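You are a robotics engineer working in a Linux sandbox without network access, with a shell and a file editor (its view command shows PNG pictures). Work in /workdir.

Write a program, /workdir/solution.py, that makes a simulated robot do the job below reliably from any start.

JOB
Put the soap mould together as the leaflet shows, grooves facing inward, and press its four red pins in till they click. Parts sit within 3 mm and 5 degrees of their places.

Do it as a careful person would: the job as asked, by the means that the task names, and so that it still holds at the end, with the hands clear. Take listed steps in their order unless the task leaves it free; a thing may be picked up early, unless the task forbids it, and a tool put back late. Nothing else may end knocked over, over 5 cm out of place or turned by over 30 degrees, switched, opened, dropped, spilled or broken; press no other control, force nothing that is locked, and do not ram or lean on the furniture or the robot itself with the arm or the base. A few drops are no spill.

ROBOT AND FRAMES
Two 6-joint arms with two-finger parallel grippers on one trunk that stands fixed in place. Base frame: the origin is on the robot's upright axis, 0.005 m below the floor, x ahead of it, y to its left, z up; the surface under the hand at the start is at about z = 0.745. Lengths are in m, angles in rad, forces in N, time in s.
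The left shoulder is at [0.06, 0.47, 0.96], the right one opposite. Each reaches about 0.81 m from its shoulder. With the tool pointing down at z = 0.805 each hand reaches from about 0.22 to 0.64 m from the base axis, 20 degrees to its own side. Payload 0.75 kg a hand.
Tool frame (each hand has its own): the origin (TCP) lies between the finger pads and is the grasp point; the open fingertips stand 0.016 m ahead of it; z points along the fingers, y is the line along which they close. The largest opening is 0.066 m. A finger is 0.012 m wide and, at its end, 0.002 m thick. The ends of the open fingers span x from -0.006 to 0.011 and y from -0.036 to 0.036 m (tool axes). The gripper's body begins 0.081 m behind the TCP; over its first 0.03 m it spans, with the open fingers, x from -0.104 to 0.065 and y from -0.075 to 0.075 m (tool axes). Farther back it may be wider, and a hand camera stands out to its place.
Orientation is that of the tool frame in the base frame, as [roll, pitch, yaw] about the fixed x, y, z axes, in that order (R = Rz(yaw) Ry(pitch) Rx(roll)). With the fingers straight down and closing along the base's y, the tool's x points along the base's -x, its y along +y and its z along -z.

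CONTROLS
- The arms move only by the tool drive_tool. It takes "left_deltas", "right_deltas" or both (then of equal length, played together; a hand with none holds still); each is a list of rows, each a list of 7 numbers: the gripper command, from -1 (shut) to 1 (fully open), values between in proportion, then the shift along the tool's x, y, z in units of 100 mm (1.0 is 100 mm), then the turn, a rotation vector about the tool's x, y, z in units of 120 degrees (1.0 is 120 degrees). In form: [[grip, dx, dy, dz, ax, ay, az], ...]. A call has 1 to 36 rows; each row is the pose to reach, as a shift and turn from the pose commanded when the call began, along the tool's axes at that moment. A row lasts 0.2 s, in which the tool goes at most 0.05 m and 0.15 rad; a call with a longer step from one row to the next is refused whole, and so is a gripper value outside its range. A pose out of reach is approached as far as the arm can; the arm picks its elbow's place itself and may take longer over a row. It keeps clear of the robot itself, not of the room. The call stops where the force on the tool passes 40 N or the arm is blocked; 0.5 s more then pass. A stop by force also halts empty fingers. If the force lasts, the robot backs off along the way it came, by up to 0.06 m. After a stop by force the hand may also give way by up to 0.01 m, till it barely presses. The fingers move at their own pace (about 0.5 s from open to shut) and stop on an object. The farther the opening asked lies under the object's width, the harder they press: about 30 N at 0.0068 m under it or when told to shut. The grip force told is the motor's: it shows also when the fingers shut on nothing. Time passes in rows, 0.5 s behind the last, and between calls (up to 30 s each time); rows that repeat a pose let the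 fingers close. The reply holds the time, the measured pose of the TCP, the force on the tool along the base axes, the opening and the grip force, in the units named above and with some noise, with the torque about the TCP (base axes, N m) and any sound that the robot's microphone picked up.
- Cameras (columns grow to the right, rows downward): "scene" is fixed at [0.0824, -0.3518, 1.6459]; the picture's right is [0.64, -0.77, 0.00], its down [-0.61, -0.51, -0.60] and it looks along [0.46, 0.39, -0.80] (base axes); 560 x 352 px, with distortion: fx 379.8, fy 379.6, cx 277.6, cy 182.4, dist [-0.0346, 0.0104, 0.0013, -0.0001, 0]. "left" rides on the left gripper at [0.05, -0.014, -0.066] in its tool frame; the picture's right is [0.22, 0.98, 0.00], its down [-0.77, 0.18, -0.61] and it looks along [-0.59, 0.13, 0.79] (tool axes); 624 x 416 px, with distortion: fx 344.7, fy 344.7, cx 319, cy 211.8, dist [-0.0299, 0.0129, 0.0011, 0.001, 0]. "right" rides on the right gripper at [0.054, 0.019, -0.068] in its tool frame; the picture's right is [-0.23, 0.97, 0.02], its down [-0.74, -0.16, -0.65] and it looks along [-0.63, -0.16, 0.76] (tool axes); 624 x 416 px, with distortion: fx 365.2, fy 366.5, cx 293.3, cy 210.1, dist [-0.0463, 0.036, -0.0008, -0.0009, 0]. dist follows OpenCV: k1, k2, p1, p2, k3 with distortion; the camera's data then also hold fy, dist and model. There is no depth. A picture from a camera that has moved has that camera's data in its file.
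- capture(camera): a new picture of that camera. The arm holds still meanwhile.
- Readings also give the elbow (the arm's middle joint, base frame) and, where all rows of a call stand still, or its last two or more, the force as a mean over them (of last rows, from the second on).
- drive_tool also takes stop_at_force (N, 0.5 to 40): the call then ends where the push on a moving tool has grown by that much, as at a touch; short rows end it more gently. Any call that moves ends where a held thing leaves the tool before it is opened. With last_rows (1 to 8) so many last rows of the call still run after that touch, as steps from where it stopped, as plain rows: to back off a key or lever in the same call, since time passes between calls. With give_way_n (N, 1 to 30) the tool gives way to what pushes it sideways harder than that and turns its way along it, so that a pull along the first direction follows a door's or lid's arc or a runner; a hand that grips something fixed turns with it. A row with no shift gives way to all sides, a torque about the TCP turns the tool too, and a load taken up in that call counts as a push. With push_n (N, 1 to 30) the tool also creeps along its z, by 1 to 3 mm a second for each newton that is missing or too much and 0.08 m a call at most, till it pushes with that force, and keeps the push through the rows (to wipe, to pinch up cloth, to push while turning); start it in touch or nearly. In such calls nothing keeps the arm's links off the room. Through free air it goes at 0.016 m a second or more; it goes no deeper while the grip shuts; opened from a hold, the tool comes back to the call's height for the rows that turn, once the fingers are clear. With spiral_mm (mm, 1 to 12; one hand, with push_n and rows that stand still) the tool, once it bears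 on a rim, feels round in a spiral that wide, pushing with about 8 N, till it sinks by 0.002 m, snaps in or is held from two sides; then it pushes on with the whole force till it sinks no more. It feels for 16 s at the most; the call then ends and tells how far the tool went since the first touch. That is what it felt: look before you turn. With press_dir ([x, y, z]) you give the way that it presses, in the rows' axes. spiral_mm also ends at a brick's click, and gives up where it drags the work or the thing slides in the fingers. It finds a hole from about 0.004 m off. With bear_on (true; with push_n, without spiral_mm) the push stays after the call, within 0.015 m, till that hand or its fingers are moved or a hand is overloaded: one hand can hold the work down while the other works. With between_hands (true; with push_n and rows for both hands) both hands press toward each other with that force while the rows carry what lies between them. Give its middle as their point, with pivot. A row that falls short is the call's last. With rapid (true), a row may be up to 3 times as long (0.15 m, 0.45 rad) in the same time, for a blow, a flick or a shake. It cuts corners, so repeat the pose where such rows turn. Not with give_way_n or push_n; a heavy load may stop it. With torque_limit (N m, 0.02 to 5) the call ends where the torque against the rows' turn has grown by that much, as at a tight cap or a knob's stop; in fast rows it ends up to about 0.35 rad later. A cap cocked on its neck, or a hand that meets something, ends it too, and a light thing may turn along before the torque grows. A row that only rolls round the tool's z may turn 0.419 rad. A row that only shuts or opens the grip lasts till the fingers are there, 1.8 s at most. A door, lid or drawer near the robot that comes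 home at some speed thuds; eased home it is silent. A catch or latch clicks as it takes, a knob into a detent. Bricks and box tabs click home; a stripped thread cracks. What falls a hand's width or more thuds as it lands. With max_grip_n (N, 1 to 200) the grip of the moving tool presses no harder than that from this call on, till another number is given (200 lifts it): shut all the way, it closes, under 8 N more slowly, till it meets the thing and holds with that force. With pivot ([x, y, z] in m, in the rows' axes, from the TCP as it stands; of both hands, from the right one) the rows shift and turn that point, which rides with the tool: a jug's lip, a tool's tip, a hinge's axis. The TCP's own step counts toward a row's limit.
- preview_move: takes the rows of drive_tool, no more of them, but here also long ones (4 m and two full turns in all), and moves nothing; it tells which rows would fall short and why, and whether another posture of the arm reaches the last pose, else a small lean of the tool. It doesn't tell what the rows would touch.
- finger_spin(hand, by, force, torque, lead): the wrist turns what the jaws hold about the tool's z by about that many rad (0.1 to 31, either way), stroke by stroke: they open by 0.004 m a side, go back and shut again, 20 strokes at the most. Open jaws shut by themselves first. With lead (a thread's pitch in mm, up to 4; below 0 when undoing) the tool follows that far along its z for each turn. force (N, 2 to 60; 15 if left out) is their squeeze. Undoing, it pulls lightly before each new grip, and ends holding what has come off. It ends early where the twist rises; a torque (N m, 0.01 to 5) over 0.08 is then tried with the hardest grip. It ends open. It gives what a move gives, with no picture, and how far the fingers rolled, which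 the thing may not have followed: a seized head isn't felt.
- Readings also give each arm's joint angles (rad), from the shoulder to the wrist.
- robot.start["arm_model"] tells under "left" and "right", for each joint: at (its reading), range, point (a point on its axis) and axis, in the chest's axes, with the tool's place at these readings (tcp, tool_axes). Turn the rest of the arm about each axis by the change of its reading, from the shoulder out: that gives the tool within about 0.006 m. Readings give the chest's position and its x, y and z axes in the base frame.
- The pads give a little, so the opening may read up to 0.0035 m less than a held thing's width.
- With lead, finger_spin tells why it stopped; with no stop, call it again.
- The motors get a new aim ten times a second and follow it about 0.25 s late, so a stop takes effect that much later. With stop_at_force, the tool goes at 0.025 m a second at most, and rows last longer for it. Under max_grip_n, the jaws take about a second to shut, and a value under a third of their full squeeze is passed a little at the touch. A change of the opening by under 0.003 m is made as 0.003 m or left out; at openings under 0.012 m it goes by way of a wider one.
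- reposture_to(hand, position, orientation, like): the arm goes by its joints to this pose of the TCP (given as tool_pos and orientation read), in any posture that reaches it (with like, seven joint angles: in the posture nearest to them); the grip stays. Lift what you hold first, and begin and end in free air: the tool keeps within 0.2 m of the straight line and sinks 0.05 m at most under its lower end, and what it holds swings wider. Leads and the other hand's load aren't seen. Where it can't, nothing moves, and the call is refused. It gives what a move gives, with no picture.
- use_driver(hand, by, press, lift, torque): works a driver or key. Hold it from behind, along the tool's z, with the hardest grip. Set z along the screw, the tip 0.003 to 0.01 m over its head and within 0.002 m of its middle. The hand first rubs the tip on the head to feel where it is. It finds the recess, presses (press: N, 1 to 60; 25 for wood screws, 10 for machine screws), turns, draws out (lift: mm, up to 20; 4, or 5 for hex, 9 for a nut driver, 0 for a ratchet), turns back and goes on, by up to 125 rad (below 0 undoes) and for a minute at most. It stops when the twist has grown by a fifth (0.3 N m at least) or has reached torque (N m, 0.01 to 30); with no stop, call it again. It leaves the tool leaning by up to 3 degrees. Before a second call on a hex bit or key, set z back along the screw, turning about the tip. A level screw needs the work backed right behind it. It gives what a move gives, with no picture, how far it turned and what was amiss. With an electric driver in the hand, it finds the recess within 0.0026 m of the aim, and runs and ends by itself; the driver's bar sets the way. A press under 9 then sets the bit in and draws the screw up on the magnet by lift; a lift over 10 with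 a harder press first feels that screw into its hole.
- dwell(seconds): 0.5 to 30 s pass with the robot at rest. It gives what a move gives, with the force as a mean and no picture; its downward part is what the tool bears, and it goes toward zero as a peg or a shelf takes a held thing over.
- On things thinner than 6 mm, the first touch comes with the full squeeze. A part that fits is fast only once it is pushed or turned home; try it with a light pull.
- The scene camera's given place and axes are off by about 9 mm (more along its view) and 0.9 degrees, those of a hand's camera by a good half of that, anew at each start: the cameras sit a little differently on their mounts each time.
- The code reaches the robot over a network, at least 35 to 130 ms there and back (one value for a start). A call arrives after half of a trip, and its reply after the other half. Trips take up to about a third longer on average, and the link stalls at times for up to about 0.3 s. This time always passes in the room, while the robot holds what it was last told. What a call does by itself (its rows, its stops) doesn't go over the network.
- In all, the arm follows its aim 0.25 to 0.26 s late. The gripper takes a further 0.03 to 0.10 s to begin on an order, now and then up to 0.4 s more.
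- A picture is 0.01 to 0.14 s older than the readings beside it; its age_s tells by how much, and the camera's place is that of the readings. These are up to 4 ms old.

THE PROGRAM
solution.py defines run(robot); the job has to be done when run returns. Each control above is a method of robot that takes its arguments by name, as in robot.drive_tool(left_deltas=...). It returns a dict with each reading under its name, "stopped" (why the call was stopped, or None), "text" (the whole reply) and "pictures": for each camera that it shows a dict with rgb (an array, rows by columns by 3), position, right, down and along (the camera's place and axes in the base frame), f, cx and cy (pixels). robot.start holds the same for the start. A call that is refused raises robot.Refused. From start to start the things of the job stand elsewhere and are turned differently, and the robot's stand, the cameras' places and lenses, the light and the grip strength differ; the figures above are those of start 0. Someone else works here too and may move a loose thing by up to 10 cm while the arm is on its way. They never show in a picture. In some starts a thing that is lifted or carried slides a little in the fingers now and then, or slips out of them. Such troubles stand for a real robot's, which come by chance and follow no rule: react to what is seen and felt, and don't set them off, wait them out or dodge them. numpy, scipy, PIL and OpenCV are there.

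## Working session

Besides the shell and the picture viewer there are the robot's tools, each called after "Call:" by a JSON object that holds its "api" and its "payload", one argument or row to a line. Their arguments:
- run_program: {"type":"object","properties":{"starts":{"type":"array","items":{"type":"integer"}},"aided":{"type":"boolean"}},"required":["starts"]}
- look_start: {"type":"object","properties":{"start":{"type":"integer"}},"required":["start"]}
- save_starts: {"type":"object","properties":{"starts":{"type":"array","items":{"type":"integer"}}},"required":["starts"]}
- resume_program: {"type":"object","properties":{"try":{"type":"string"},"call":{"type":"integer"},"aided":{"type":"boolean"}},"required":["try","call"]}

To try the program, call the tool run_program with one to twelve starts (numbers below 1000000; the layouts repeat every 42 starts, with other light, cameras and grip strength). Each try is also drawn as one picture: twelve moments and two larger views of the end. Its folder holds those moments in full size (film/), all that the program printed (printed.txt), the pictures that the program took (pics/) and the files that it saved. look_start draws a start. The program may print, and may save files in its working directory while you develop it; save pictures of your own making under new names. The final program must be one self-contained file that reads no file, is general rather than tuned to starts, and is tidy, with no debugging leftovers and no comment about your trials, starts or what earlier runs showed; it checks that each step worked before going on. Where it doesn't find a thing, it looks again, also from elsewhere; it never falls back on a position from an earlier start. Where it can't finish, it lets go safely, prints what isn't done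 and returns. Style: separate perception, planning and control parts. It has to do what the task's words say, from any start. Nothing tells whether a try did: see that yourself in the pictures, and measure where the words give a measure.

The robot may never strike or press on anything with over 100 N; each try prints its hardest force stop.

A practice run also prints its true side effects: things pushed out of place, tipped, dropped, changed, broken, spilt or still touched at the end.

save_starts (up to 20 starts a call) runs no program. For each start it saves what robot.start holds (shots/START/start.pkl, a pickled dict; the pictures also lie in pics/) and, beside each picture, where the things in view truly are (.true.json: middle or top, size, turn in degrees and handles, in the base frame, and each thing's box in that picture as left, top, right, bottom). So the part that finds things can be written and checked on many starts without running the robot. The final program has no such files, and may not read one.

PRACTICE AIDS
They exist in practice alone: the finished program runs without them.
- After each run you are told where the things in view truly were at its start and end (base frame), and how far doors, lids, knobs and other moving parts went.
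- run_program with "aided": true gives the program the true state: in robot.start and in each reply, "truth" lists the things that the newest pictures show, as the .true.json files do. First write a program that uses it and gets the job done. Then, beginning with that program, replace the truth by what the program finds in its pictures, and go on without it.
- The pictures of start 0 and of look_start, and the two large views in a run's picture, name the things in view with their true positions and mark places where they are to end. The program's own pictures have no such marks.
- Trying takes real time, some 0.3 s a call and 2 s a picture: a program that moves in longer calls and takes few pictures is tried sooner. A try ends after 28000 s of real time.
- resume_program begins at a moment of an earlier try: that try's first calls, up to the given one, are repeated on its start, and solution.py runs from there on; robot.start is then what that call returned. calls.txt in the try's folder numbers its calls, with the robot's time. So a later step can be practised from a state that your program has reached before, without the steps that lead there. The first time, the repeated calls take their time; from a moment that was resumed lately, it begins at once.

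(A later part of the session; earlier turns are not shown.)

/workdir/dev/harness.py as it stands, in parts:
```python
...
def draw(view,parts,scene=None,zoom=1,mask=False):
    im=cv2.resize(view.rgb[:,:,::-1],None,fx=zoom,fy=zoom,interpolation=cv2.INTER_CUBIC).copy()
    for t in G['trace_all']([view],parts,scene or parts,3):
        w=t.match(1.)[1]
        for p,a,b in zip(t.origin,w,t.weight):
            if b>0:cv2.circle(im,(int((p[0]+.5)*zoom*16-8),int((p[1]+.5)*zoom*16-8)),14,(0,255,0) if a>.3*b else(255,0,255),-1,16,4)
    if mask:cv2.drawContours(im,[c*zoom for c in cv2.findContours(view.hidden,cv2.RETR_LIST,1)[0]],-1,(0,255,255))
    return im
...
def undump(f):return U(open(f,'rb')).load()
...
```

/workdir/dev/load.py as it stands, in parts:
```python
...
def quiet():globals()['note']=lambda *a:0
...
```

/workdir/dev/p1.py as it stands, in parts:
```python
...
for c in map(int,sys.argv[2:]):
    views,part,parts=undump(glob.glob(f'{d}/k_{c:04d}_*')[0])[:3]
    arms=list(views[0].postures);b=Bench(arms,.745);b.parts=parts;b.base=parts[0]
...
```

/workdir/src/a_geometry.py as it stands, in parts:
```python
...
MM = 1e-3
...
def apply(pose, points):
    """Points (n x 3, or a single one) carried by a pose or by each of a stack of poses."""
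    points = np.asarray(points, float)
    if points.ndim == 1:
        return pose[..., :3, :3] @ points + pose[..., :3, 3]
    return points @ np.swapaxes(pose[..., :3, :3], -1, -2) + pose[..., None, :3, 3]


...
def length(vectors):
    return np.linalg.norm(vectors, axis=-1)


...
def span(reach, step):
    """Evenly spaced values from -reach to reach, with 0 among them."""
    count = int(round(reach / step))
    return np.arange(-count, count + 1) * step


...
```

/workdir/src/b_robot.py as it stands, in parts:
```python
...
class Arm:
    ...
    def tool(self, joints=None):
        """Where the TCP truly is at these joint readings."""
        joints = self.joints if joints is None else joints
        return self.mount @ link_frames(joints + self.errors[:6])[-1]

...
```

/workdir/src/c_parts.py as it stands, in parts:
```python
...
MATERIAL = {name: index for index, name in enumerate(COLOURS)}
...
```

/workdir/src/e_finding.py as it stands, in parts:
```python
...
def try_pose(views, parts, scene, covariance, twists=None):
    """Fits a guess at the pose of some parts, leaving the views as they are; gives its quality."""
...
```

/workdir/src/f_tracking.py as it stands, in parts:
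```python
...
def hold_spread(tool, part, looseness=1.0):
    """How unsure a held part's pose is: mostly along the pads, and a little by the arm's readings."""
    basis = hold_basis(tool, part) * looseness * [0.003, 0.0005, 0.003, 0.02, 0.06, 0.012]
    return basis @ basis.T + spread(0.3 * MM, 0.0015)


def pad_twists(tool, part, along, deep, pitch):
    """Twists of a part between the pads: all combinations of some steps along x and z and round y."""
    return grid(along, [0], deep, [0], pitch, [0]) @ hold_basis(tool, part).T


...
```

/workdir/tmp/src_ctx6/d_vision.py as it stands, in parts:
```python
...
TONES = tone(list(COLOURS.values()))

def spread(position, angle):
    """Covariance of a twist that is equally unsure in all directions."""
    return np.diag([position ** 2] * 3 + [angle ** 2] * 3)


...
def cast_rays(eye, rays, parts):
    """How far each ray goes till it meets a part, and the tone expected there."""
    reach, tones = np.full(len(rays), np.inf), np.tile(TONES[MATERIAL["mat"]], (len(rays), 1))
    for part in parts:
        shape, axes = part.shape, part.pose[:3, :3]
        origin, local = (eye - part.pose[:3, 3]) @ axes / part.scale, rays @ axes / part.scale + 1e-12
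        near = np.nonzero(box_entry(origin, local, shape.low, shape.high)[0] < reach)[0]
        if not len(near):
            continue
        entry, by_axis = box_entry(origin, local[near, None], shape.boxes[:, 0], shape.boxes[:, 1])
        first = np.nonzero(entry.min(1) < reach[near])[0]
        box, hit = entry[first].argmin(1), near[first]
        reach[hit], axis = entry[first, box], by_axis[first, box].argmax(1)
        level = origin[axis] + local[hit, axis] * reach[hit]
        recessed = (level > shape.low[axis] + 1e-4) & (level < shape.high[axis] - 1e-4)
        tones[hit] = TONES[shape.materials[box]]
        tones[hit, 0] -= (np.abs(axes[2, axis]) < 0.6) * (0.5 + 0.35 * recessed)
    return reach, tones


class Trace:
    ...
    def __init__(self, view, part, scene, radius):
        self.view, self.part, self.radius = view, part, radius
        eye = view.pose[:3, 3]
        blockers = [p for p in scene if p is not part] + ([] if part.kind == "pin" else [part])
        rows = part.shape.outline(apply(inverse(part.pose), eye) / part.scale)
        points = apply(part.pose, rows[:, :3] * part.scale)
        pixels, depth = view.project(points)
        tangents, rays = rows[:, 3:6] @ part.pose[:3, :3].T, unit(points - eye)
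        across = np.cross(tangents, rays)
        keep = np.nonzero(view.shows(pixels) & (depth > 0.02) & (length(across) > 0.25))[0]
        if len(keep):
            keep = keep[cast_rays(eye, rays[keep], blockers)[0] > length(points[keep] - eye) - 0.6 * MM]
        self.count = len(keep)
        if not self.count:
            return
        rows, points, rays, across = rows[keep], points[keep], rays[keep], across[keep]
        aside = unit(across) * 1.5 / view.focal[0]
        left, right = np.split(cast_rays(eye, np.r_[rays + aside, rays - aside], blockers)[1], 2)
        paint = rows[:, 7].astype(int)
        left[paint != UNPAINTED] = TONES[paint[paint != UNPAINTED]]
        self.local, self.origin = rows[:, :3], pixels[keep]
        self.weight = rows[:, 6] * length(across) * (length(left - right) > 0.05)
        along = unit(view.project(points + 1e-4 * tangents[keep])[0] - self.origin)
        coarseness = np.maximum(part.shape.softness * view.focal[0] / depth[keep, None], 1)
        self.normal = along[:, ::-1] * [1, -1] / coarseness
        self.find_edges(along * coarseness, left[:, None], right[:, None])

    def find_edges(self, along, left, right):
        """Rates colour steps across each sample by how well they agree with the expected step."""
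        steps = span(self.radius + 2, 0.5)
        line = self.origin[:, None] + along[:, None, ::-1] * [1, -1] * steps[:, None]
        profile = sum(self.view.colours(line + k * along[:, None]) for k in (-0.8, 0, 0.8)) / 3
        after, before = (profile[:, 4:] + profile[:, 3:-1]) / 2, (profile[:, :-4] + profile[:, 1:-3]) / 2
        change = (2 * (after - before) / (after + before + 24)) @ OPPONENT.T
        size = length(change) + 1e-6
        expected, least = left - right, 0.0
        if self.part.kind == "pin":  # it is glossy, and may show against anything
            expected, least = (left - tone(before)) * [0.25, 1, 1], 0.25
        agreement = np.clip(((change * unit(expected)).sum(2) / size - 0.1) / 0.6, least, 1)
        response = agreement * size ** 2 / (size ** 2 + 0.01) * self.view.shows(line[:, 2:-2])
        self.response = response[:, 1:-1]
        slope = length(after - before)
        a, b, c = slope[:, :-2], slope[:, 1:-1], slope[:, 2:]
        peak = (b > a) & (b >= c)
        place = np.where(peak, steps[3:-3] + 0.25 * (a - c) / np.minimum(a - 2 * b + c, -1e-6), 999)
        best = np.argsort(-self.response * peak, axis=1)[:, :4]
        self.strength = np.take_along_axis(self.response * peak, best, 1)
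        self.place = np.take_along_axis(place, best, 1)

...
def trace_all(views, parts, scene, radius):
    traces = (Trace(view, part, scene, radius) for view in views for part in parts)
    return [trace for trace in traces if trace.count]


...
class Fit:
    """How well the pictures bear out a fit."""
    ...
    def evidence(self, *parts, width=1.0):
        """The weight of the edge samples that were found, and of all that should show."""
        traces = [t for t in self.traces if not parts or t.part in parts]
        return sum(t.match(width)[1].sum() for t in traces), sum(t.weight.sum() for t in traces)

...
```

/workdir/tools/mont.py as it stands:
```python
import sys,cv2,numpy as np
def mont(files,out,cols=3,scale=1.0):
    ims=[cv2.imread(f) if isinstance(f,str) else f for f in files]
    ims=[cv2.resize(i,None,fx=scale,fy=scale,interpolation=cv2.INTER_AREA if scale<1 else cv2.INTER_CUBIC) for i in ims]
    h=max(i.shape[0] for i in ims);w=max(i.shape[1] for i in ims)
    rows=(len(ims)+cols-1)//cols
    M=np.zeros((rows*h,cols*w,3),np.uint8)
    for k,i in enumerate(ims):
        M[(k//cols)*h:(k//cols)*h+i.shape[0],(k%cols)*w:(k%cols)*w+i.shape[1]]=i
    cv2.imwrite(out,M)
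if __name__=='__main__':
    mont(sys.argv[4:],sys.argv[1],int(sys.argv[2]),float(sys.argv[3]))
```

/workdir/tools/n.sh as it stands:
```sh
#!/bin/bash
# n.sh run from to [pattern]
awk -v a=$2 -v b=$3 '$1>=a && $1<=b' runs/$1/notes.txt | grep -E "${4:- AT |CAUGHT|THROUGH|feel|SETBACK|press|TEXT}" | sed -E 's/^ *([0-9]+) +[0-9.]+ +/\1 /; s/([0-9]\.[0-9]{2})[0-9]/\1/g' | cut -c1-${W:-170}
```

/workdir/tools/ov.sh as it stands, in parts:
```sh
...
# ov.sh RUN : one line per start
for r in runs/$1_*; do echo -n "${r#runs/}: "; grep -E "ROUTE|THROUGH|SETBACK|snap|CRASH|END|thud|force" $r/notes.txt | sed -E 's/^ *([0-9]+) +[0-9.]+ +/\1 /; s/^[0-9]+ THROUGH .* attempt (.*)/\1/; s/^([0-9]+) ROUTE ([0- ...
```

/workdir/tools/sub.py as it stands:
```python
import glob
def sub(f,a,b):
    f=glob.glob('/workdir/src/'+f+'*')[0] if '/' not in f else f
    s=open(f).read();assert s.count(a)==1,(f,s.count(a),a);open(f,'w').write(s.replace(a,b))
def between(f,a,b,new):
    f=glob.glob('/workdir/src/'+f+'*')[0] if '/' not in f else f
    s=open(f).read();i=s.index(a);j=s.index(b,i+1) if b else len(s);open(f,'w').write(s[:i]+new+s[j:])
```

View /workdir/tmp/a.png

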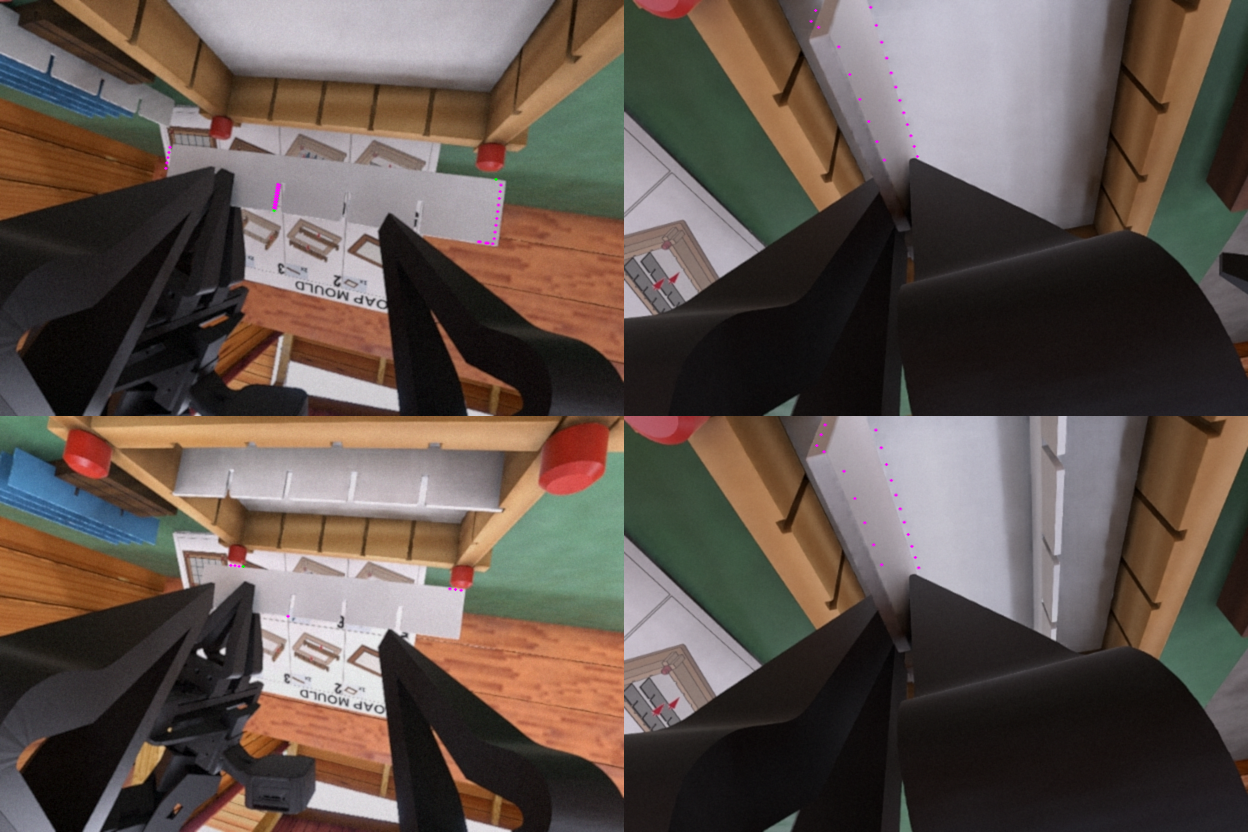

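```bash
cd /workdir && export OPENBLAS_NUM_THREADS=1 && cat > dev/t_ld.py <<'E'
"""refit quality of stored load views of one kind"""
from load import *
quiet();kind=sys.argv[2];out={}
for d in sorted(glob.glob(f'runs/{sys.argv[1]}')):
    L=open(d+'/notes.txt').read().split('\n');cur='';on=set()
    for l in L:
        if 'ROUTE' in l:cur=l
        if kind in cur and ' load ' in l:on.add(int(l.split()[0]))
    row=[]
    for c in sorted(on):
        f=glob.glob(f'{d}/k_{c:04d}_*')[0];views,part,parts=undump(f)[:3]
        arm=[v.arm for v in views if v.arm.load is part][0];tool=arm.tool();p0=part.pose
        tw=pad_twists(tool,part,span(0.007,0.001),span(0.007,0.001),span(0.09,0.01))
        q=try_pose(views,[part],parts,hold_spread(tool,part),tw)
        e=np.abs((apply(part.pose,part.marks)-apply(p0,part.marks))@p0[:3,:3]).max()/MM
        row.append(f'{q*100:.0f}'+(f'({c}:{e:.1f})' if e>.8 else ''))
    print(d[9:],' '.join(row))
E
python dev/t_ld.py '024_*' 'long divider'; cat > tmp/e.py <<'E'
exec(open('tools/sub.py').read())
sub('d_','''        left, right = np.split(cast_rays(eye, np.r_[rays + aside, rays - aside], blockers)[1], 2)
''','''        reach, tones = cast_rays(eye, np.r_[rays + aside, rays - aside], blockers)
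        left, right = np.split(tones, 2)
        white = (length(tones[:, 1:] - TONES[MATERIAL["white"], 1:]) < 0.01).reshape(2, -1).all(0)
        vague = white & (np.ptp(np.minimum(reach, 9).reshape(2, -1), axis=0) > 0.01)  # either side may be lighter
''')
sub('d_','''(length(left - right) > 0.05)
''','''np.where(vague, 0.6, length(left - right) > 0.05)
''')
sub('d_','left[:, None], right[:, None])','left[:, None], right[:, None], 0.7 * vague[:, None])')
sub('d_','def find_edges(self, along, left, right):','def find_edges(self, along, left, right, least):')
sub('d_','expected, least = left - right, 0.0','expected = left - right')
E
python tmp/e.py; python dev/t_ld.py '024_*' 'long divider'
```

```text
start0 
start0 Traceback (most recent call last):
  File "/workdir/dev/t_ld.py", line 11, in <module>
    f=glob.glob(f'{d}/k_{c:04d}_*')[0];views,part,parts=undump(f)[:3]
      ~~~~~~~~~~~~~~~~~~~~~~~~~~~~~^^^
IndexError: list index out of range
Traceback (most recent call last):
  File "/workdir/dev/t_ld.py", line 11, in <module>
    f=glob.glob(f'{d}/k_{c:04d}_*')[0];views,part,parts=undump(f)[:3]
      ~~~~~~~~~~~~~~~~~~~~~~~~~~~~~^^^
IndexError: list index out of range
```

```bash
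cd /workdir && df -h . | tail -1; du -sh runs; for s in 10 4 8 13 0; do ls runs/024_start$s | grep -c pkl; ls runs/024_start$s | grep "^k_" | tail -1;  ls runs/024_start$s | grep "^ck_" | tail -1; du -sh runs/024_start$s; done; ls -laS runs/024_start10 | head -5; ls -la runs/024_start10/k_01*|head -4; ls runs/024_start10 | grep -v pkl
```

```text
/dev/vda        252G   28G   54G  35% /
26G	runs
251
k_1163_review.pkl
ck_1163_step14.pkl
1.1G	runs/024_start10
229
k_1040_watch.pkl
ck_1042_setback.pkl
1005M	runs/024_start4
290
k_1323_review.pkl
ck_1323_step14.pkl
1.3G	runs/024_start8
309
k_1520_stock.pkl
ck_1520_step8.pkl
1.4G	runs/024_start13
176
k_1056_part.pkl
ck_1058_setback.pkl
944M	runs/024_start0
total 1001640
-rw-r--r--  1 agent agent 28579474 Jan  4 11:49 k_0448_stock.pkl
-rw-r--r--  1 agent agent 16111718 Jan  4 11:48 k_0422_stock.pkl
-rw-r--r--  1 agent agent 14029490 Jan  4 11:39 k_0079_stock.pkl
-rw-r--r--  1 agent agent  7006715 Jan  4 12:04 ck_0867_step10.pkl
-rw-r--r-- 1 agent agent 3642470 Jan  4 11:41 runs/024_start10/k_0102_watch.pkl
-rw-r--r-- 1 agent agent 3642470 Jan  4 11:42 runs/024_start10/k_0109_watch.pkl
-rw-r--r-- 1 agent agent 3642470 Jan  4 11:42 runs/024_start10/k_0116_watch.pkl
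-rw-r--r-- 1 agent agent 3642470 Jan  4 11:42 runs/024_start10/k_0122_watch.pkl
calls.txt
film
film.png
notes.txt
pics
printed.txt
solution.py
```

```bash
cd /workdir && export OPENBLAS_NUM_THREADS=1 && rm -f runs/01[2-9]*/k_*.pkl runs/02[1-3]*/k_*.pkl runs/020*/k_*.pkl && sed -i "s/        f=glob.glob(f'{d}\/k_{c:04d}_\*')\[0\];views/        f=glob.glob(f'{d}\/k_{c:04d}_*')\n        if not f:continue\n        f=f[0];views/; s/on=set()/on={}/; s/on.add(int(l.split()\[0\]))/on[int(l.split()[0])]=float(l.split()[3])/; s/row.append(f'{q\*100:.0f}'/row.append(f'{on[c]*100:.0f}>{q*100:.0f}'/" dev/t_ld.py; python dev/t_ld.py '024_*' 'long divider'
```

```text
start0 
start10 64>62 44>39 43>39 49>40 45>37 48>39 51>45 51>50 52>53 51>53 23>33(775:1.0) 18>25(783:1.2) 57>57 36>38(802:2.0) 57>50 51>50 53>52 53>50 55>52 42>43(838:3.5) 39>46(845:3.9) 38>44(852:3.9) 41>45(859:4.0)
start13 30>15(1292:14.5) 43>35(1300:2.0) 49>45(1303:1.5) 48>45 47>44 47>43 48>44(1331:0.9) 48>45(1336:0.9) 42>43 34>39 33>39 35>38 35>40 29>30(1427:1.0) 31>30(1435:0.9) 40>34(1438:1.2) 43>43 40>40 36>37 23>26(1464:1.0)
start14 
start16 48>47 23>30(716:1.1) 37>36(724:1.9) 46>42 53>51 50>47 52>49 53>54 41>47(759:0.9) 41>47 45>40(780:0.9) 55>52 59>58 58>58 58>57 57>57 55>55 47>47 48>49
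start2 32>32 36>35 52>51 51>49 56>56 57>52 57>52 39>40 42>38(654:1.6) 64>57 63>59(663:0.8) 65>60 61>59 64>63 63>63
start4 11>23(886:2.2) 13>21(894:1.9) 17>24(902:1.7) 47>44 59>60 47>52 36>39 42>41 45>38 38>33 37>32 16>23 11>19(986:1.0) 6>24 54>53 57>61 56>60 56>60 57>61 55>59 45>52 26>36(1040:4.7)
start5 
start6 
start7 36>35(699:7.1) 46>45 60>56 47>50(718:0.9) 58>54 58>55 59>57 59>61 62>64 59>62 58>62 48>39 49>46 52>47(803:0.8) 54>48 52>46 56>51 55>51 56>52 56>52
start8 22>25(783:1.1) 20>25(791:1.1) 36>34(799:1.0) 60>61 60>60 63>63 59>60 50>56 26>29(852:1.3) 10>26(860:1.6) 32>33(868:1.1) 66>62 66>65 64>63 65>63 63>61 55>54 54>55 53>55 52>54
start9 19>22(693:1.4) 61>59 56>60 56>61 57>61 48>55 26>34 12>16(802:7.4) 36>33(810:3.3) 39>38 52>49 50>48 49>47(832:0.9) 50>47(839:0.9) 48>45 25>31 31>30 29>30(867:3.6)
```

```bash
cd /workdir && export OPENBLAS_NUM_THREADS=1 && cat > dev/refit.py <<'E'
"""refit.py start:call ... : refits the load and draws it"""
from load import *
quiet();ims=[]
for a in sys.argv[2:]:
    s,c=a.split(':');views,part,parts=undump(glob.glob(f'runs/{sys.argv[1]}_start{s}/k_{int(c):04d}_*')[0])[:3]
    arm=[v.arm for v in views if v.arm.load is part][0];tool=arm.tool()
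    q=try_pose(views,[part],parts,hold_spread(tool,part),pad_twists(tool,part,span(0.007,0.001),span(0.007,0.001),span(0.09,0.01)))
    print(a,q,[np.round(Fit(trace_all([v],[part],parts,3),None).evidence(),1) for v in views])
    ims+=[draw(v,[part],parts) for v in views[-2:]]
mont(ims,'/workdir/tmp/a.png',2,1.0)
E
python dev/refit.py 024 4:886 9:693 10:852
```

```text
4:886 0.22728854351109426 [array([ 26.6, 101.8]), array([ 1.9, 11.6])]
9:693 0.21887250880084028 [array([19.1, 82.2]), array([3.5, 7.7])]
10:852 0.44256531903215224 [array([10.3, 27.4]), array([ 58.3, 116.5])]
```

View /workdir/tmp/a.png

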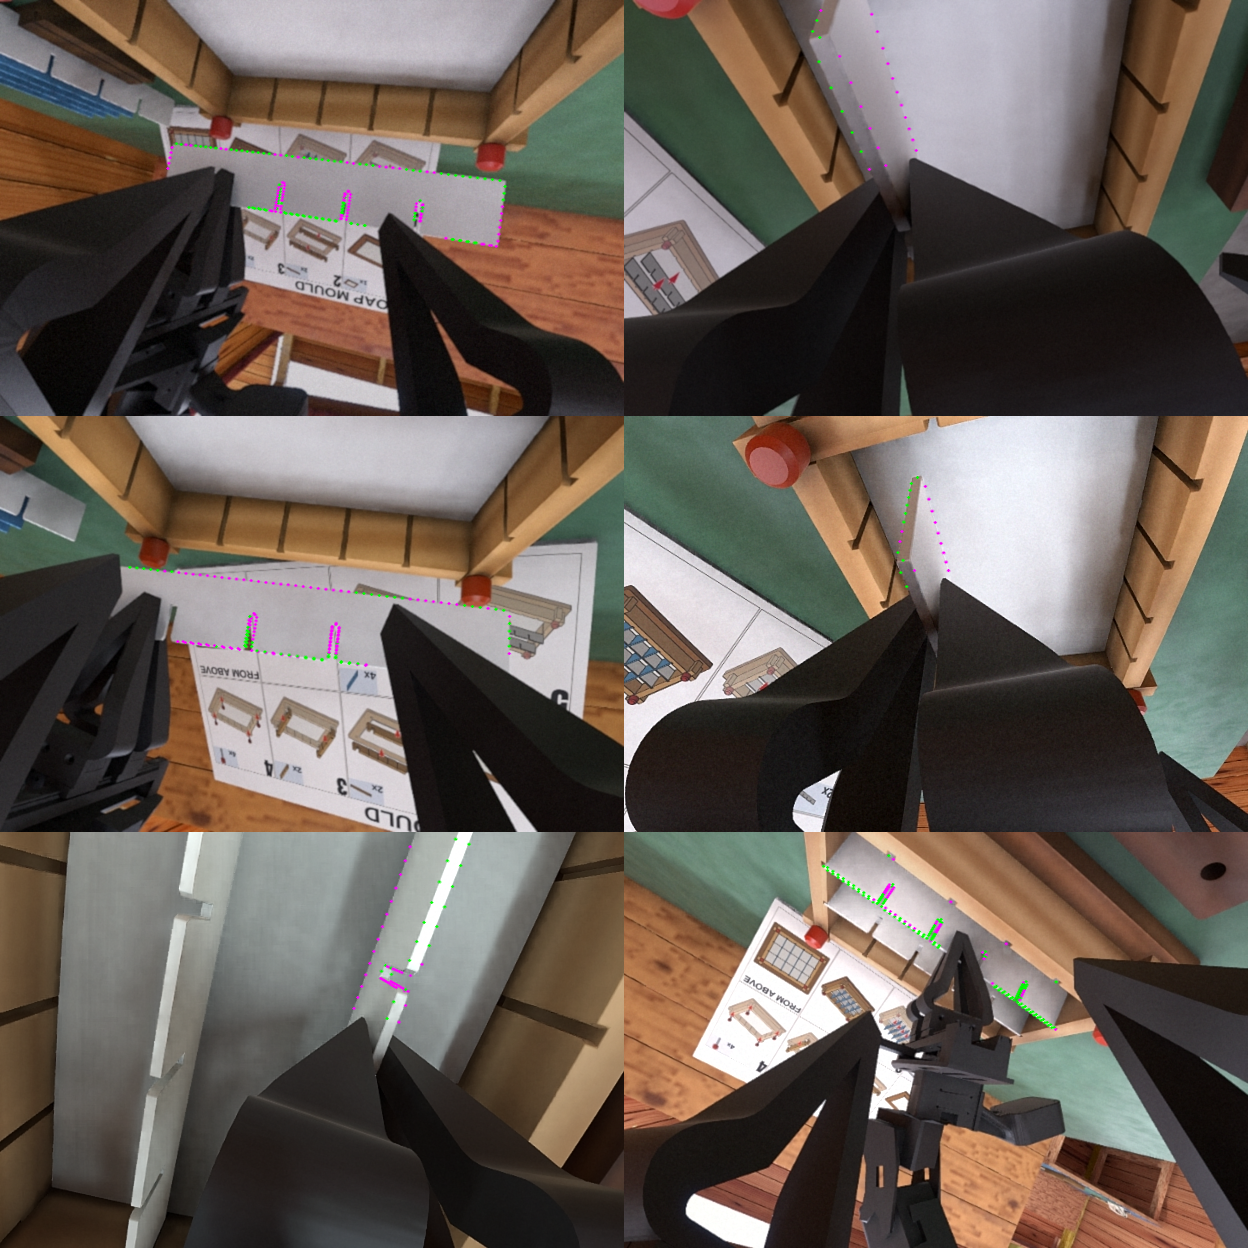

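```bash
cd /workdir && export OPENBLAS_NUM_THREADS=1 && cp tmp/src_ctx6/d_vision.py src/ && cat > tmp/e.py <<'E'
exec(open('tools/sub.py').read())
sub('d_','(np.abs(axes[2, axis]) < 0.6)','(np.abs(axes[2, axis]) < 0.5)')
sub('d_','''(length(left - right) > 0.05)
''','''(length(left - right) > 0.05)
        self.weight[is_white(left) & is_white(right)] *= 0.5
''')
sub('d_','''def spread(position''','''def is_white(tones):
    return length(tones[..., 1:] - TONES[MATERIAL["white"], 1:]) < 0.01


def spread(position''')
E
python tmp/e.py; python dev/t_ld.py '024_*' 'long divider'; for s in 4 8 9 13; do grep -E "watcher|ROUTE.*fit" runs/024_start$s/notes.txt | grep -A1 "long divider" | grep watcher | cut -c1-70; done
```

```text
start0 
start10 64>62 44>41 43>40 49>44 45>41 48>44 51>48 51>52 52>55 51>55 23>29(775:1.4) 18>26(783:1.3) 57>57(793:1.0) 36>32(802:1.1) 57>52 51>52 53>54 53>51 55>58 42>43 39>39 38>37 41>41
start13 30>12(1292:1.5) 43>26 49>41 48>44 47>42 47>41 48>41 48>41 42>40 34>39 33>39 35>39 35>40 29>22(1427:2.7) 31>22(1435:3.6) 40>30(1438:1.2) 43>43 40>40 36>39 23>27(1464:3.2)
start14 
start16 48>50 23>29 37>27(724:1.4) 46>35 53>53 50>46 52>50 53>56 41>48 41>48 45>33 55>52 59>62 58>61 58>61 57>60 55>59 47>44 48>45
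start2 32>36 36>36 52>52 51>50 56>60 57>53 57>53 39>39 42>35(654:2.1) 64>57 63>58 65>59 61>58 64>62 63>62
start4 11>21(886:1.8) 13>17(894:1.2) 17>18(902:0.9) 47>47 59>56 47>50 36>35 42>40 45>42 38>37 37>35 16>23 11>15(986:1.3) 6>21(994:1.4) 54>51 57>61 56>62 56>61 57>62 55>60 45>53 26>25(1040:4.6)
start5 
start6 
start7 36>40(699:7.1) 46>37 60>47 47>41 58>46 58>48 59>51 59>61 62>63 59>61 58>61 48>38 49>41 52>44 54>45 52>43 56>51 55>51 56>53 56>52
start8 22>26(783:1.0) 20>26(791:1.4) 36>33(799:1.1) 60>56 60>57 63>58 59>58 50>52 26>30(852:1.8) 10>32(860:1.9) 32>34(868:0.9) 66>62 66>68 64>65 65>66 63>64 55>51 54>51 53>50 52>49
start9 19>15(693:3.0) 61>59 56>60 56>62 57>62 48>55 26>26(733:4.1) 12>16(802:1.1) 36>29(810:2.3) 39>34 52>48 50>47 49>46 50>48 48>44(843:0.8) 25>34 31>33 29>32(867:3.6)
 883 1104.0  watcher 0.739 0.833 [40.4 176.2 51.8]
 891 1123.2  watcher 0.739 0.833 [40.6 176.1 51.8]
 899 1145.6  watcher 0.849 0.806 [-71.1 219.7 66.4]
 920 1195.0  watcher 1.025 0.667 [-1.0 127.2 137.4]
 975 1269.8  watcher 0.739 0.833 [40.8 176.1 51.8]
 983 1290.7  watcher 0.796 0.750 [40.5 176.2 51.8]
 991 1309.6  watcher 1.079 0.833 [52.5 222.5 66.4]
 999 1329.5  watcher 0.906 0.722 [-1.1 127.2 137.4]
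 780 1009.6  watcher 0.626 0.722 [-26.0 -141.7 40.1]
 788 1031.0  watcher 0.765 0.778 [17.6 -180.2 51.8]
 796 1052.1  watcher 0.808 0.694 [40.4 -164.7 79.6]
 849 1117.7  watcher 0.668 0.694 [-25.8 -141.7 40.1]
 857 1135.8  watcher 0.886 0.750 [-32.2 -179.4 51.8]
 865 1155.6  watcher 0.794 0.778 [-7.2 -170.6 79.6]
 690  980.3  watcher 0.680 0.972 [14.9 169.8 79.6]
 698  999.5  watcher 0.704 0.944 [-2.6 127.2 137.5]
 799 1171.2  watcher 0.732 1.000 [38.9 176.6 51.8]
 807 1191.4  watcher 0.960 1.000 [-90.7 273.7 84.0]
1289 1280.2  watcher 0.847 0.861 [69.2 -217.2 66.2]
1297 1299.5  watcher 0.996 0.833 [118.0 -240.0 127.5]
1423 1451.0  watcher 0.890 0.750 [93.1 -192.1 101.2]
1432 1474.7  watcher 0.934 0.750 [35.4 -211.8 101.2]
```

```bash
cd /workdir && export OPENBLAS_NUM_THREADS=1 && python dev/refit.py 024 13:1464 4:1040 9:867; W=130 tools/n.sh 024_start9 825 869 " AT |CAUGHT|THROUGH|TEXT| load"
```

```text
13:1464 0.2747612249738099 [array([26.3, 80.4]), array([0.1, 3.7])]
4:1040 0.25249703043295724 [array([18.1, 56.4]), array([0.1, 3.8])]
9:867 0.3239740771681665 [array([ 56.4, 152.6]), array([ 0.4, 11.3])]
826 load 0.50 0.50 [-0.4 -0.1 -0.1 -1.0 0.3 0.5] 1.70
826 AT 37.02 [0.4 0.4 40.5 0.4 0.3 41.5 0.5 0.4 41.0] push -7.94
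832 load 0.49 0.49 [-0.6 0.1 0.2 -0.7 -3.0 -1.8] 1.70
832 AT 37.02 [-1.5 -0.9 39.3 -1.5 -0.7 40.8 -1.2 -0.9 40.0] push -3.68
839 load 0.50 0.50 [-0.0 -0.1 0.1 1.3 -2.5 -0.6] 1.70
839 AT 37.02 [0.7 0.5 40.6 0.7 -0.2 40.2 0.7 -0.2 40.4] push -1.07
843 load 0.47 0.47 [-0.4 -0.1 0.9 -3.0 -2.0 -1.0] 1.70
843 AT 37.02 [-1.0 1.1 34.2 -1.0 -0.1 34.1 -1.0 0.2 34.2] push -0.07
843 THROUGH long divider 1 (37.9, 'short wall') attempt 0
853 load 0.25 0.31 [-1.5 0.3 -18.5 -24.8 -2.7 -8.4] 1.70
853 AT 37.02 [4.1 0.6 18.7 4.1 -2.9 20.0 4.3 -0.6 19.3] push -2.11
860 load 0.30 0.30 [0.4 0.3 -1.1 -25.7 -10.6 -10.7] 2.20
860 AT 37.02 [4.3 2.4 18.4 4.3 -3.2 20.5 4.7 -1.0 19.5] push 19.53
861 TEXT stopped in row 1 (right hand): the force on the tool passed its limit at 40 N (the readings are from after the stop); the
867 load 0.29 0.29 [0.4 0.5 -1.4 -24.5 -2.0 -12.9] 2.20
```

View /workdir/tmp/a.png

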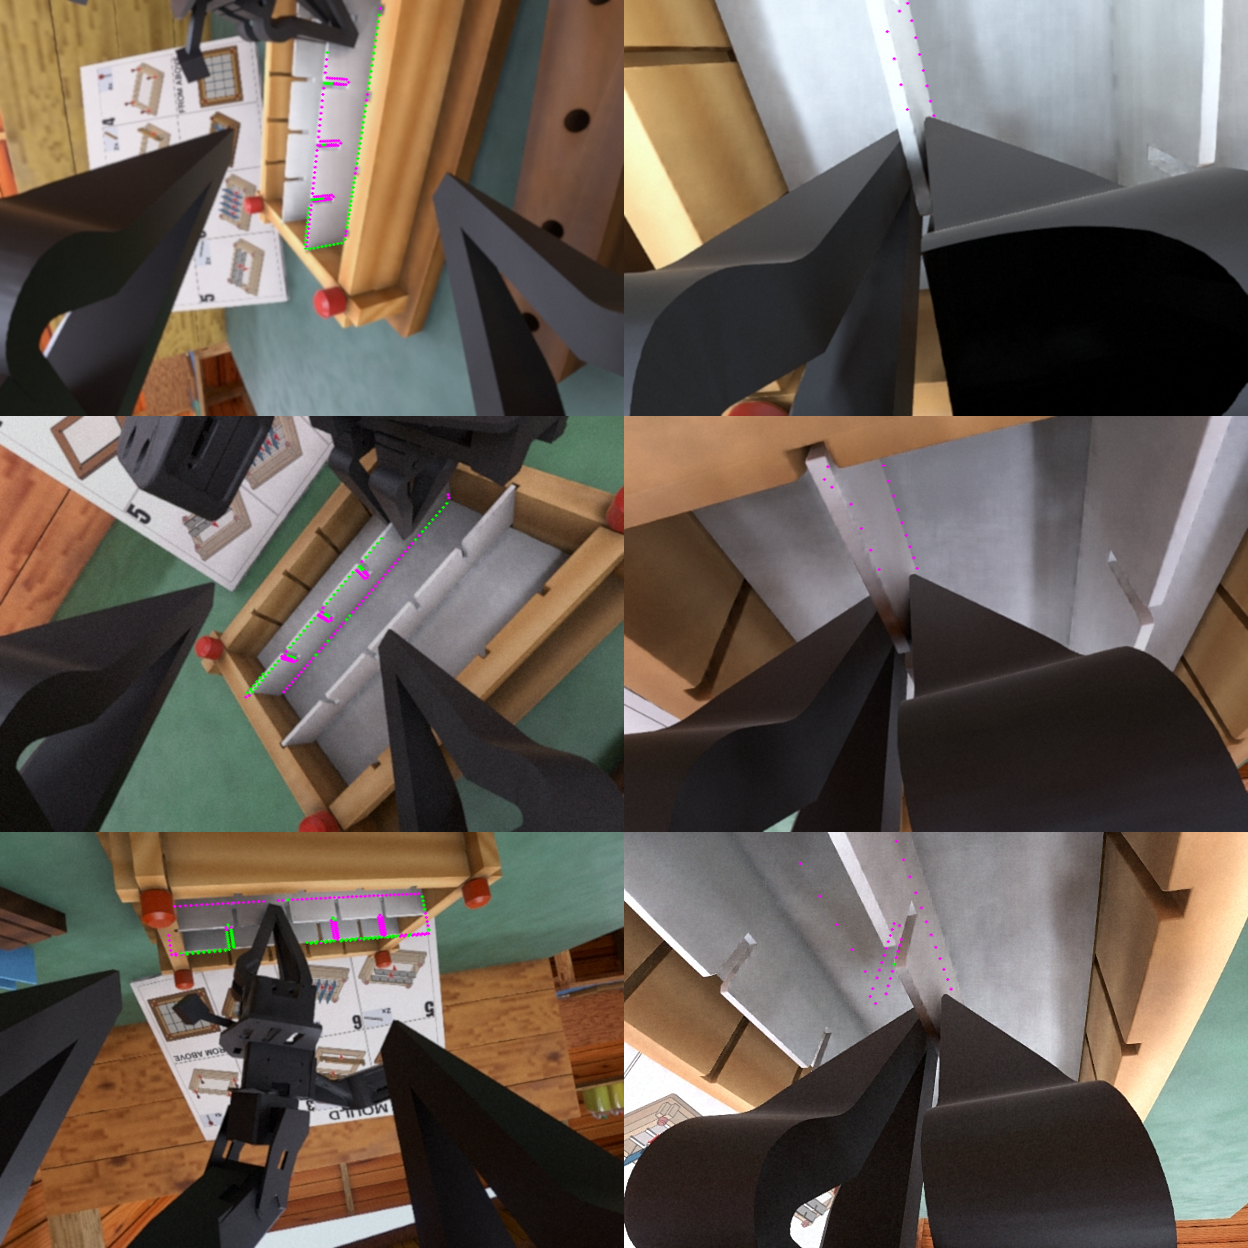

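```bash
cd /workdir && export OPENBLAS_NUM_THREADS=1 && grep -hE "seated|PLACED|STOCK" runs/024_start9/notes.txt | awk '$1>730' | cut -c1-120;echo; grep -hE "seated|PLACED|STOCK" runs/024_start16/notes.txt | awk '$1>1010 && $1<1050' | grep -E "divider|STOCK"| cut -c1-130; grep -h "PLACED.*divider" runs/024*/notes.txt | cut -c13-100 | sed 's/PLACED //; s/ divider//' | paste - - | column -t -s$'\t' | head -50
```

```text
 765 1085.1   seated pin 3 [64.4 60.4 60.4 22.0 15.6 5.2 2.0 2.9]
 765 1085.1 PLACED pin 3 True [-0.1 -1.1 1.4 -0.3 -0.9 1.4]
 765 1085.1   seated pin 2 [63.3 59.3 59.4 21.5 18.5 6.0 4.7 6.9]
 765 1085.1 PLACED pin 2 True [0.1 -0.3 0.5 -0.1 -0.6 0.5]
 765 1085.1   seated pin 1 [67.6 63.6 63.0 21.9 20.6 11.9 5.4 5.4]
 765 1085.1 PLACED pin 1 True [-0.1 -0.7 1.6 -0.1 -0.7 1.6]
 765 1085.1   seated pin 0 [63.5 59.5 58.8 19.9 12.1 5.7 3.2 2.2]
 765 1085.1 PLACED pin 0 True [0.2 -0.8 1.0 0.3 -0.5 1.0]
 765 1085.1   seated long divider 0 [36.7 32.0 13.0 12.3 12.7]
 765 1085.1   seated long wall 1 [72.1 68.0 67.9 68.3 67.9]
 765 1085.1 PLACED long wall 1 True [0.2 -0.2 0.6 0.2 -0.3 0.9 0.2 -1.0 0.7]
 765 1085.1   seated long wall 0 [76.5 72.3 72.4 72.5 72.3]
 765 1085.1 PLACED long wall 0 True [-0.4 1.0 1.4 -0.4 1.0 1.1 -0.3 0.8 1.3]
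 765 1085.1   seated short wall 0 [64.8 60.8 6.8 49.2 60.3 10.5 4.3 8.0 12.2 32.1 5.0 23.3 34.2 60.6 9.2 37.9 60.3]
 765 1085.1 PLACED short wall 0 True [-0.7 -0.1 1.6 -0.7 0.1 1.2 -0.6 -0.0 1.4]
 765 1085.1   seated short wall 1 [68.4 64.2 9.6 42.1 64.4 11.4 3.8 7.1 12.4 37.7 6.9 17.2 39.0 63.9 10.1 33.8 64.1]
 765 1085.1 PLACED short wall 1 True [0.8 0.1 0.9 0.8 -0.2 0.8 0.8 -0.0 0.8]
 765 1085.1   seated long divider 0 [36.1 32.1 11.6 12.7 12.8]
 765 1085.1   seated long divider 1 [5.6 1.6 1.7 1.3 6.8]
 765 1085.1 STOCK 17 ['long divider']
 789 1136.2   seated pin 3 [68.4 63.8 64.2 24.5 22.6 8.0 2.5 2.0]
 789 1136.2 PLACED pin 3 True [-0.1 -1.3 1.0 -0.2 -0.7 1.0]
 789 1136.2   seated pin 2 [59.8 55.9 55.6 29.0 15.6 7.2 7.0 4.7]
 789 1136.2 PLACED pin 2 True [0.4 -0.3 0.5 0.3 -0.5 0.5]
 789 1136.2   seated pin 1 [71.8 67.7 67.0 23.7 22.8 6.6 4.4 2.2]
 789 1136.2 PLACED pin 1 True [-0.1 -0.3 0.8 -0.2 -0.2 0.8]
 789 1136.2   seated pin 0 [65.1 61.8 60.4 18.0 9.9 6.6 3.7 3.3]
 789 1136.2 PLACED pin 0 True [0.3 -0.8 0.8 0.5 -0.3 0.8]
 789 1136.2   seated long wall 1 [71.2 66.8 67.1 66.9 66.8]
 789 1136.2 PLACED long wall 1 True [0.3 0.2 0.5 0.3 0.1 0.4 0.3 -0.9 0.5]
 789 1136.2   seated long wall 0 [78.6 74.5 74.6 74.5 74.5]
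 789 1136.2 PLACED long wall 0 True [-0.4 0.8 0.8 -0.4 1.0 1.0 -0.5 0.9 0.9]
 789 1136.2   seated short wall 0 [66.7 62.8 10.0 54.6 62.5 14.6 5.1 6.7 14.5 52.9 6.5 37.7 55.1 62.8 10.1 58.3 62.6]
 789 1136.2 PLACED short wall 0 True [-0.5 -0.4 1.3 -0.5 -0.2 1.2 -0.5 -0.3 1.3]
 789 1136.2   seated short wall 1 [65.3 61.1 9.9 34.4 61.2 13.0 4.5 7.8 11.4 53.1 7.3 23.8 42.8 61.4 8.8 36.2 61.2]
 789 1136.2 PLACED short wall 1 True [1.0 0.3 1.7 1.0 0.1 1.3 1.0 0.0 1.5]
 789 1136.2   seated long divider 0 [36.1 32.1 11.7 12.4 12.6]
 789 1136.2   seated long divider 1 [4.7 0.7 2.2 0.9 6.6]
 789 1136.2 STOCK 17 ['long divider']
 806 1186.9   seated pin 3 [0.0 -4.0 -4.0 -4.0 -4.0 -4.0 -4.0 -4.0]
 806 1186.9   seated pin 2 [48.6 46.6 40.3 24.0 16.9 11.3 5.2 3.2]
 806 1186.9 PLACED pin 2 True [-0.6 -0.3 -0.8 -0.7 -0.4 -0.8]
 806 1186.9   seated pin 1 [0.0 -4.0 -4.0 -4.0 -4.0 -4.0 -4.0 -4.0]
 806 1186.9   seated pin 0 [62.7 58.1 54.0 21.0 19.7 8.4 4.2 3.1]
 806 1186.9 PLACED pin 0 True [0.3 -0.7 0.0 0.2 -0.0 0.0]
 806 1186.9   seated long wall 1 [70.2 66.1 66.6 65.6 66.2]
 806 1186.9 PLACED long wall 1 True [0.2 0.3 0.5 0.2 0.4 -0.1 0.3 -1.3 0.2]
 806 1186.9   seated long wall 0 [77.0 73.0 73.1 72.8 73.1]
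 806 1186.9 PLACED long wall 0 True [-0.4 1.3 0.6 -0.4 0.7 0.3 -0.3 1.2 0.4]
 806 1186.9   seated short wall 0 [50.1 45.5 17.2 37.7 43.3 1.3 1.7 3.7 0.4 35.3 3.9 12.9 33.3 44.9 17.6 39.0 42.7]
 806 1186.9 PLACED short wall 0 True [-0.8 -0.1 -0.6 -0.8 -1.2 -0.5 -0.8 -0.7 -0.6]
 806 1186.9   seated short wall 1 [48.5 46.0 35.0 35.6 46.0 22.6 14.7 18.5 21.8 26.0 14.7 20.9 26.2 44.4 33.1 34.8 45.1]
 806 1186.9 PLACED short wall 1 True [1.3 0.8 1.3 1.3 0.5 1.3 1.3 0.3 1.3]
 806 1186.9   seated long divider 0 [30.4 26.4 8.2 5.4 19.6]
 806 1186.9   seated long divider 1 [0.2 -3.8 -0.5 0.1 0.8]

1018 1276.3   seated short divider 3 [62.6 55.3 12.8 27.0 16.4 3.5 11.0 30.1 14.2 18.4]
1018 1276.3 PLACED short divider 3 False [1.3 -3.2 0.2 1.3 -2.8 0.8 1.2 -0.6 0.4]
1048 1319.9   seated long divider 0 [50.6 46.3 29.1 25.9 28.8]
1048 1319.9 PLACED long divider 0 True [0.0 0.7 -0.2 0.0 0.2 -0.3 0.0 0.5 -0.2]
1048 1319.9   seated long divider 1 [51.7 47.9 17.6 13.2 11.9]
1048 1319.9 PLACED long divider 1 True [0.1 0.8 0.2 0.1 0.2 0.2 0.1 0.6 0.2]
1048 1319.9   seated short divider 2 [43.5 36.6 15.6 21.6 12.5 25.6 17.0 23.4 15.6 13.5]
1048 1319.9   seated short divider 0 [4.2 0.2 -0.8 -0.6 0.5 6.5 0.8 0.9 1.3 0.4]
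1048 1319.9   seated short divider 1 [4.5 0.5 1.8 2.3 2.0 15.8 2.8 1.7 4.9 7.1]
1048 1319.9   seated short divider 3 [60.0 56.0 18.8 30.3 16.9 25.3 21.8 33.1 16.9 22.1]
1048 1319.9 PLACED short divider 3 True [0.3 -0.5 0.3 0.3 -0.8 0.5 0.3 -0.5 0.4]
1048 1319.9 STOCK 18 []bash: column: command not found
```

```bash
cd /workdir && grep -hE " press |snap|PLACED pin" runs/024_start16/notes.txt | awk '$1<700 || $1>1200' | cut -c1-80 | sed -E 's/TEXT.*/SNAP/; s/^ *([0-9]+) +[0-9.]+ +/\1 /; s/([0-9]\.[0-9])[0-9]{2}/\1/g' | awk '$1>585 && $1<612 || $1>1200'; echo; W=150 tools/n.sh 024_start8 484 600 " AT |CAUGHT|THROUGH|TEXT|PLACED|seated|press|ROUTE"
```

```text
586 SNAP
587 SNAP
588 SNAP
589 SNAP
590 SNAP
592 PLACED pin 0 False [-0.3 0.8 29.2 0.7 0.2 29.2]
593 SNAP
594 SNAP
595 SNAP
596 SNAP
596 press 2 -0.2 [0.5 0.1 25.2] [9.3 -6.8 4.4]
597 SNAP
597 press 2 3.9 [1.8 -0.4 23.6] [7.2 -5.1 8.1]
598 SNAP
598 press 2 4.3 [1.8 -0.5 23.6] [6.8 -4.3 8.4]
599 SNAP
599 press 5 6.4 [1.0 -0.2 22.6] [6.1 -3.5 10.2]
600 SNAP
600 press 8 6.6 [-1.4 1.4 16.2] [6.3 -4.5 10.6]
601 SNAP
601 press 5 7.1 [-1.6 1.5 16.1] [-6.7 3.4 8.2]
602 SNAP
602 press 8 7.0 [-1.2 1.1 13.2] [5.2 -4.0 10.6]
603 SNAP
603 press 8 8.1 [-1.3 1.3 11.2] [3.9 -2.7 11.5]
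604 SNAP
604 press 8 8.7 [-1.3 1.3 10.5] [2.8 -2.4 11.9]
605 SNAP
605 press 11 8.0 [-1.0 1.2 6.1] [6.4 -3.7 11.7]
606 SNAP
606 press 8 10.0 [-1.2 1.3 6.1] [-3.8 2.4 11.5]
607 SNAP
607 press 11 8.7 [-0.9 1.1 3.4] [6.0 -4.1 12.3]
608 SNAP
608 press 11 9.8 [-0.7 1.2 2.5] [3.3 -2.9 13.0]
609 SNAP
610 SNAP
611 SNAP
1202 SNAP
1204 SNAP
1205 PLACED pin 1 True [0.4 0.1 0.3 0.6 0.5 0.3]
1205 PLACED pin 0 True [0.0 0.1 1.7 -0.0 0.5 1.7]
1205 PLACED pin 2 True [0.1 -0.2 0.5 0.3 -0.2 0.5]
1205 PLACED pin 3 True [0.2 -0.0 0.2 0.3 -0.1 0.2]
1206 SNAP
1207 SNAP

484 ROUTE 3.0 pin pick L h57 a60d at [283.6 212.3]
492 ROUTE 0.5 pin fit L 0
497 AT 50.30 [-5.7 2.3 76.9 -3.9 -0.7 76.8] push 0.44
500 AT 50.30 [0.1 2.1 63.3 1.6 -1.1 63.2] push 0.02
506 AT 50.30 [-0.8 1.3 52.9 0.8 -1.4 52.8] push 0.59
509 AT 50.30 [-0.1 -0.2 52.1 0.3 -1.0 52.1] push -1.01
512 AT 50.30 [0.3 0.4 51.0 0.7 -0.1 51.0] push 2.01
512 CAUGHT pin 0 (51.7, 'short wall') [51.0]
520 AT 50.30 [-1.4 0.7 51.1 -0.8 -1.3 51.1] push -0.16
523 AT 50.30 [-1.3 -2.8 54.4 -1.3 -2.7 54.4] push -7.26
527 AT 50.30 [-0.8 0.9 51.4 -0.2 -0.5 51.4] push -0.16
532 AT 50.30 [-0.3 0.5 53.8 0.6 -1.0 53.8] push -1.99
536 AT 50.30 [0.1 1.0 50.9 1.5 -1.0 50.9] push 3.79
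536 CAUGHT pin 0 (51.7, 'short wall') [50.9]
546 AT 50.30 [-0.3 -1.0 51.1 1.3 -3.7 51.0] push 0.16
549 AT 50.30 [0.4 -2.8 52.7 2.2 -3.8 52.6] push -7.94
551 AT 50.30 [-0.5 -1.4 52.6 1.8 -3.1 52.5] push -7.94
555 AT 50.30 [0.4 -0.3 52.8 -0.1 -0.3 52.8] push -1.33
559 AT 50.30 [0.8 -0.3 47.8 -0.6 -1.0 47.8] push 0.56
559 THROUGH pin 0 (51.7, 'short wall') attempt 2
573 seated pin 0 [44.0 39.4 15.0 13.5 12.5 10.3 1.5 1.1]
573 PLACED pin 0 False [8.2 -5.6 5.3 5.5 -5.9 5.3]
576 press 2 1.43 [-1.1 0.2 5.1] [8.8 -4.8 5.3]
577 press 2 5.81 [0.8 -2.0 5.0] [4.9 -3.4 9.1]
578 press 5 9.89 [0.7 -1.3 4.9] [5.6 -4.0 13.3]
579 press 8 11.34 [-0.1 -0.4 5.0] [6.8 -2.8 14.8]
580 press 11 13.45 [0.1 -0.5 4.9] [6.5 -3.2 16.9]
581 press 14 18.12 [-0.5 -0.0 4.9] [4.9 -3.0 21.4]
582 press 17 19.72 [-0.5 0.1 4.9] [6.7 -4.9 23.4]
583 press 20 22.90 [-0.5 0.1 4.8] [7.4 -4.4 26.6]
584 press 23 25.25 [-0.9 0.9 4.6] [7.2 -4.8 28.9]
585 press 26 28.48 [-0.8 0.7 4.6] [8.1 -5.2 32.4]
586 press 29 30.87 [-0.7 0.8 4.6] [10.4 -5.6 35.0]
587 press 32 34.05 [-0.6 0.9 4.5] [9.7 -6.4 38.2]
588 TEXT stopped in row 2 (left hand): the force on the tool passed its limit at 41 N (the readings are from after the stop); the commanded pose is no
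588 press 35 -0.25 [-0.5 0.3 4.9] [-0.2 1.7 1.9]
594 seated pin 0 [27.8 20.9 25.4 26.4 18.5 5.7 4.3 2.9]
```

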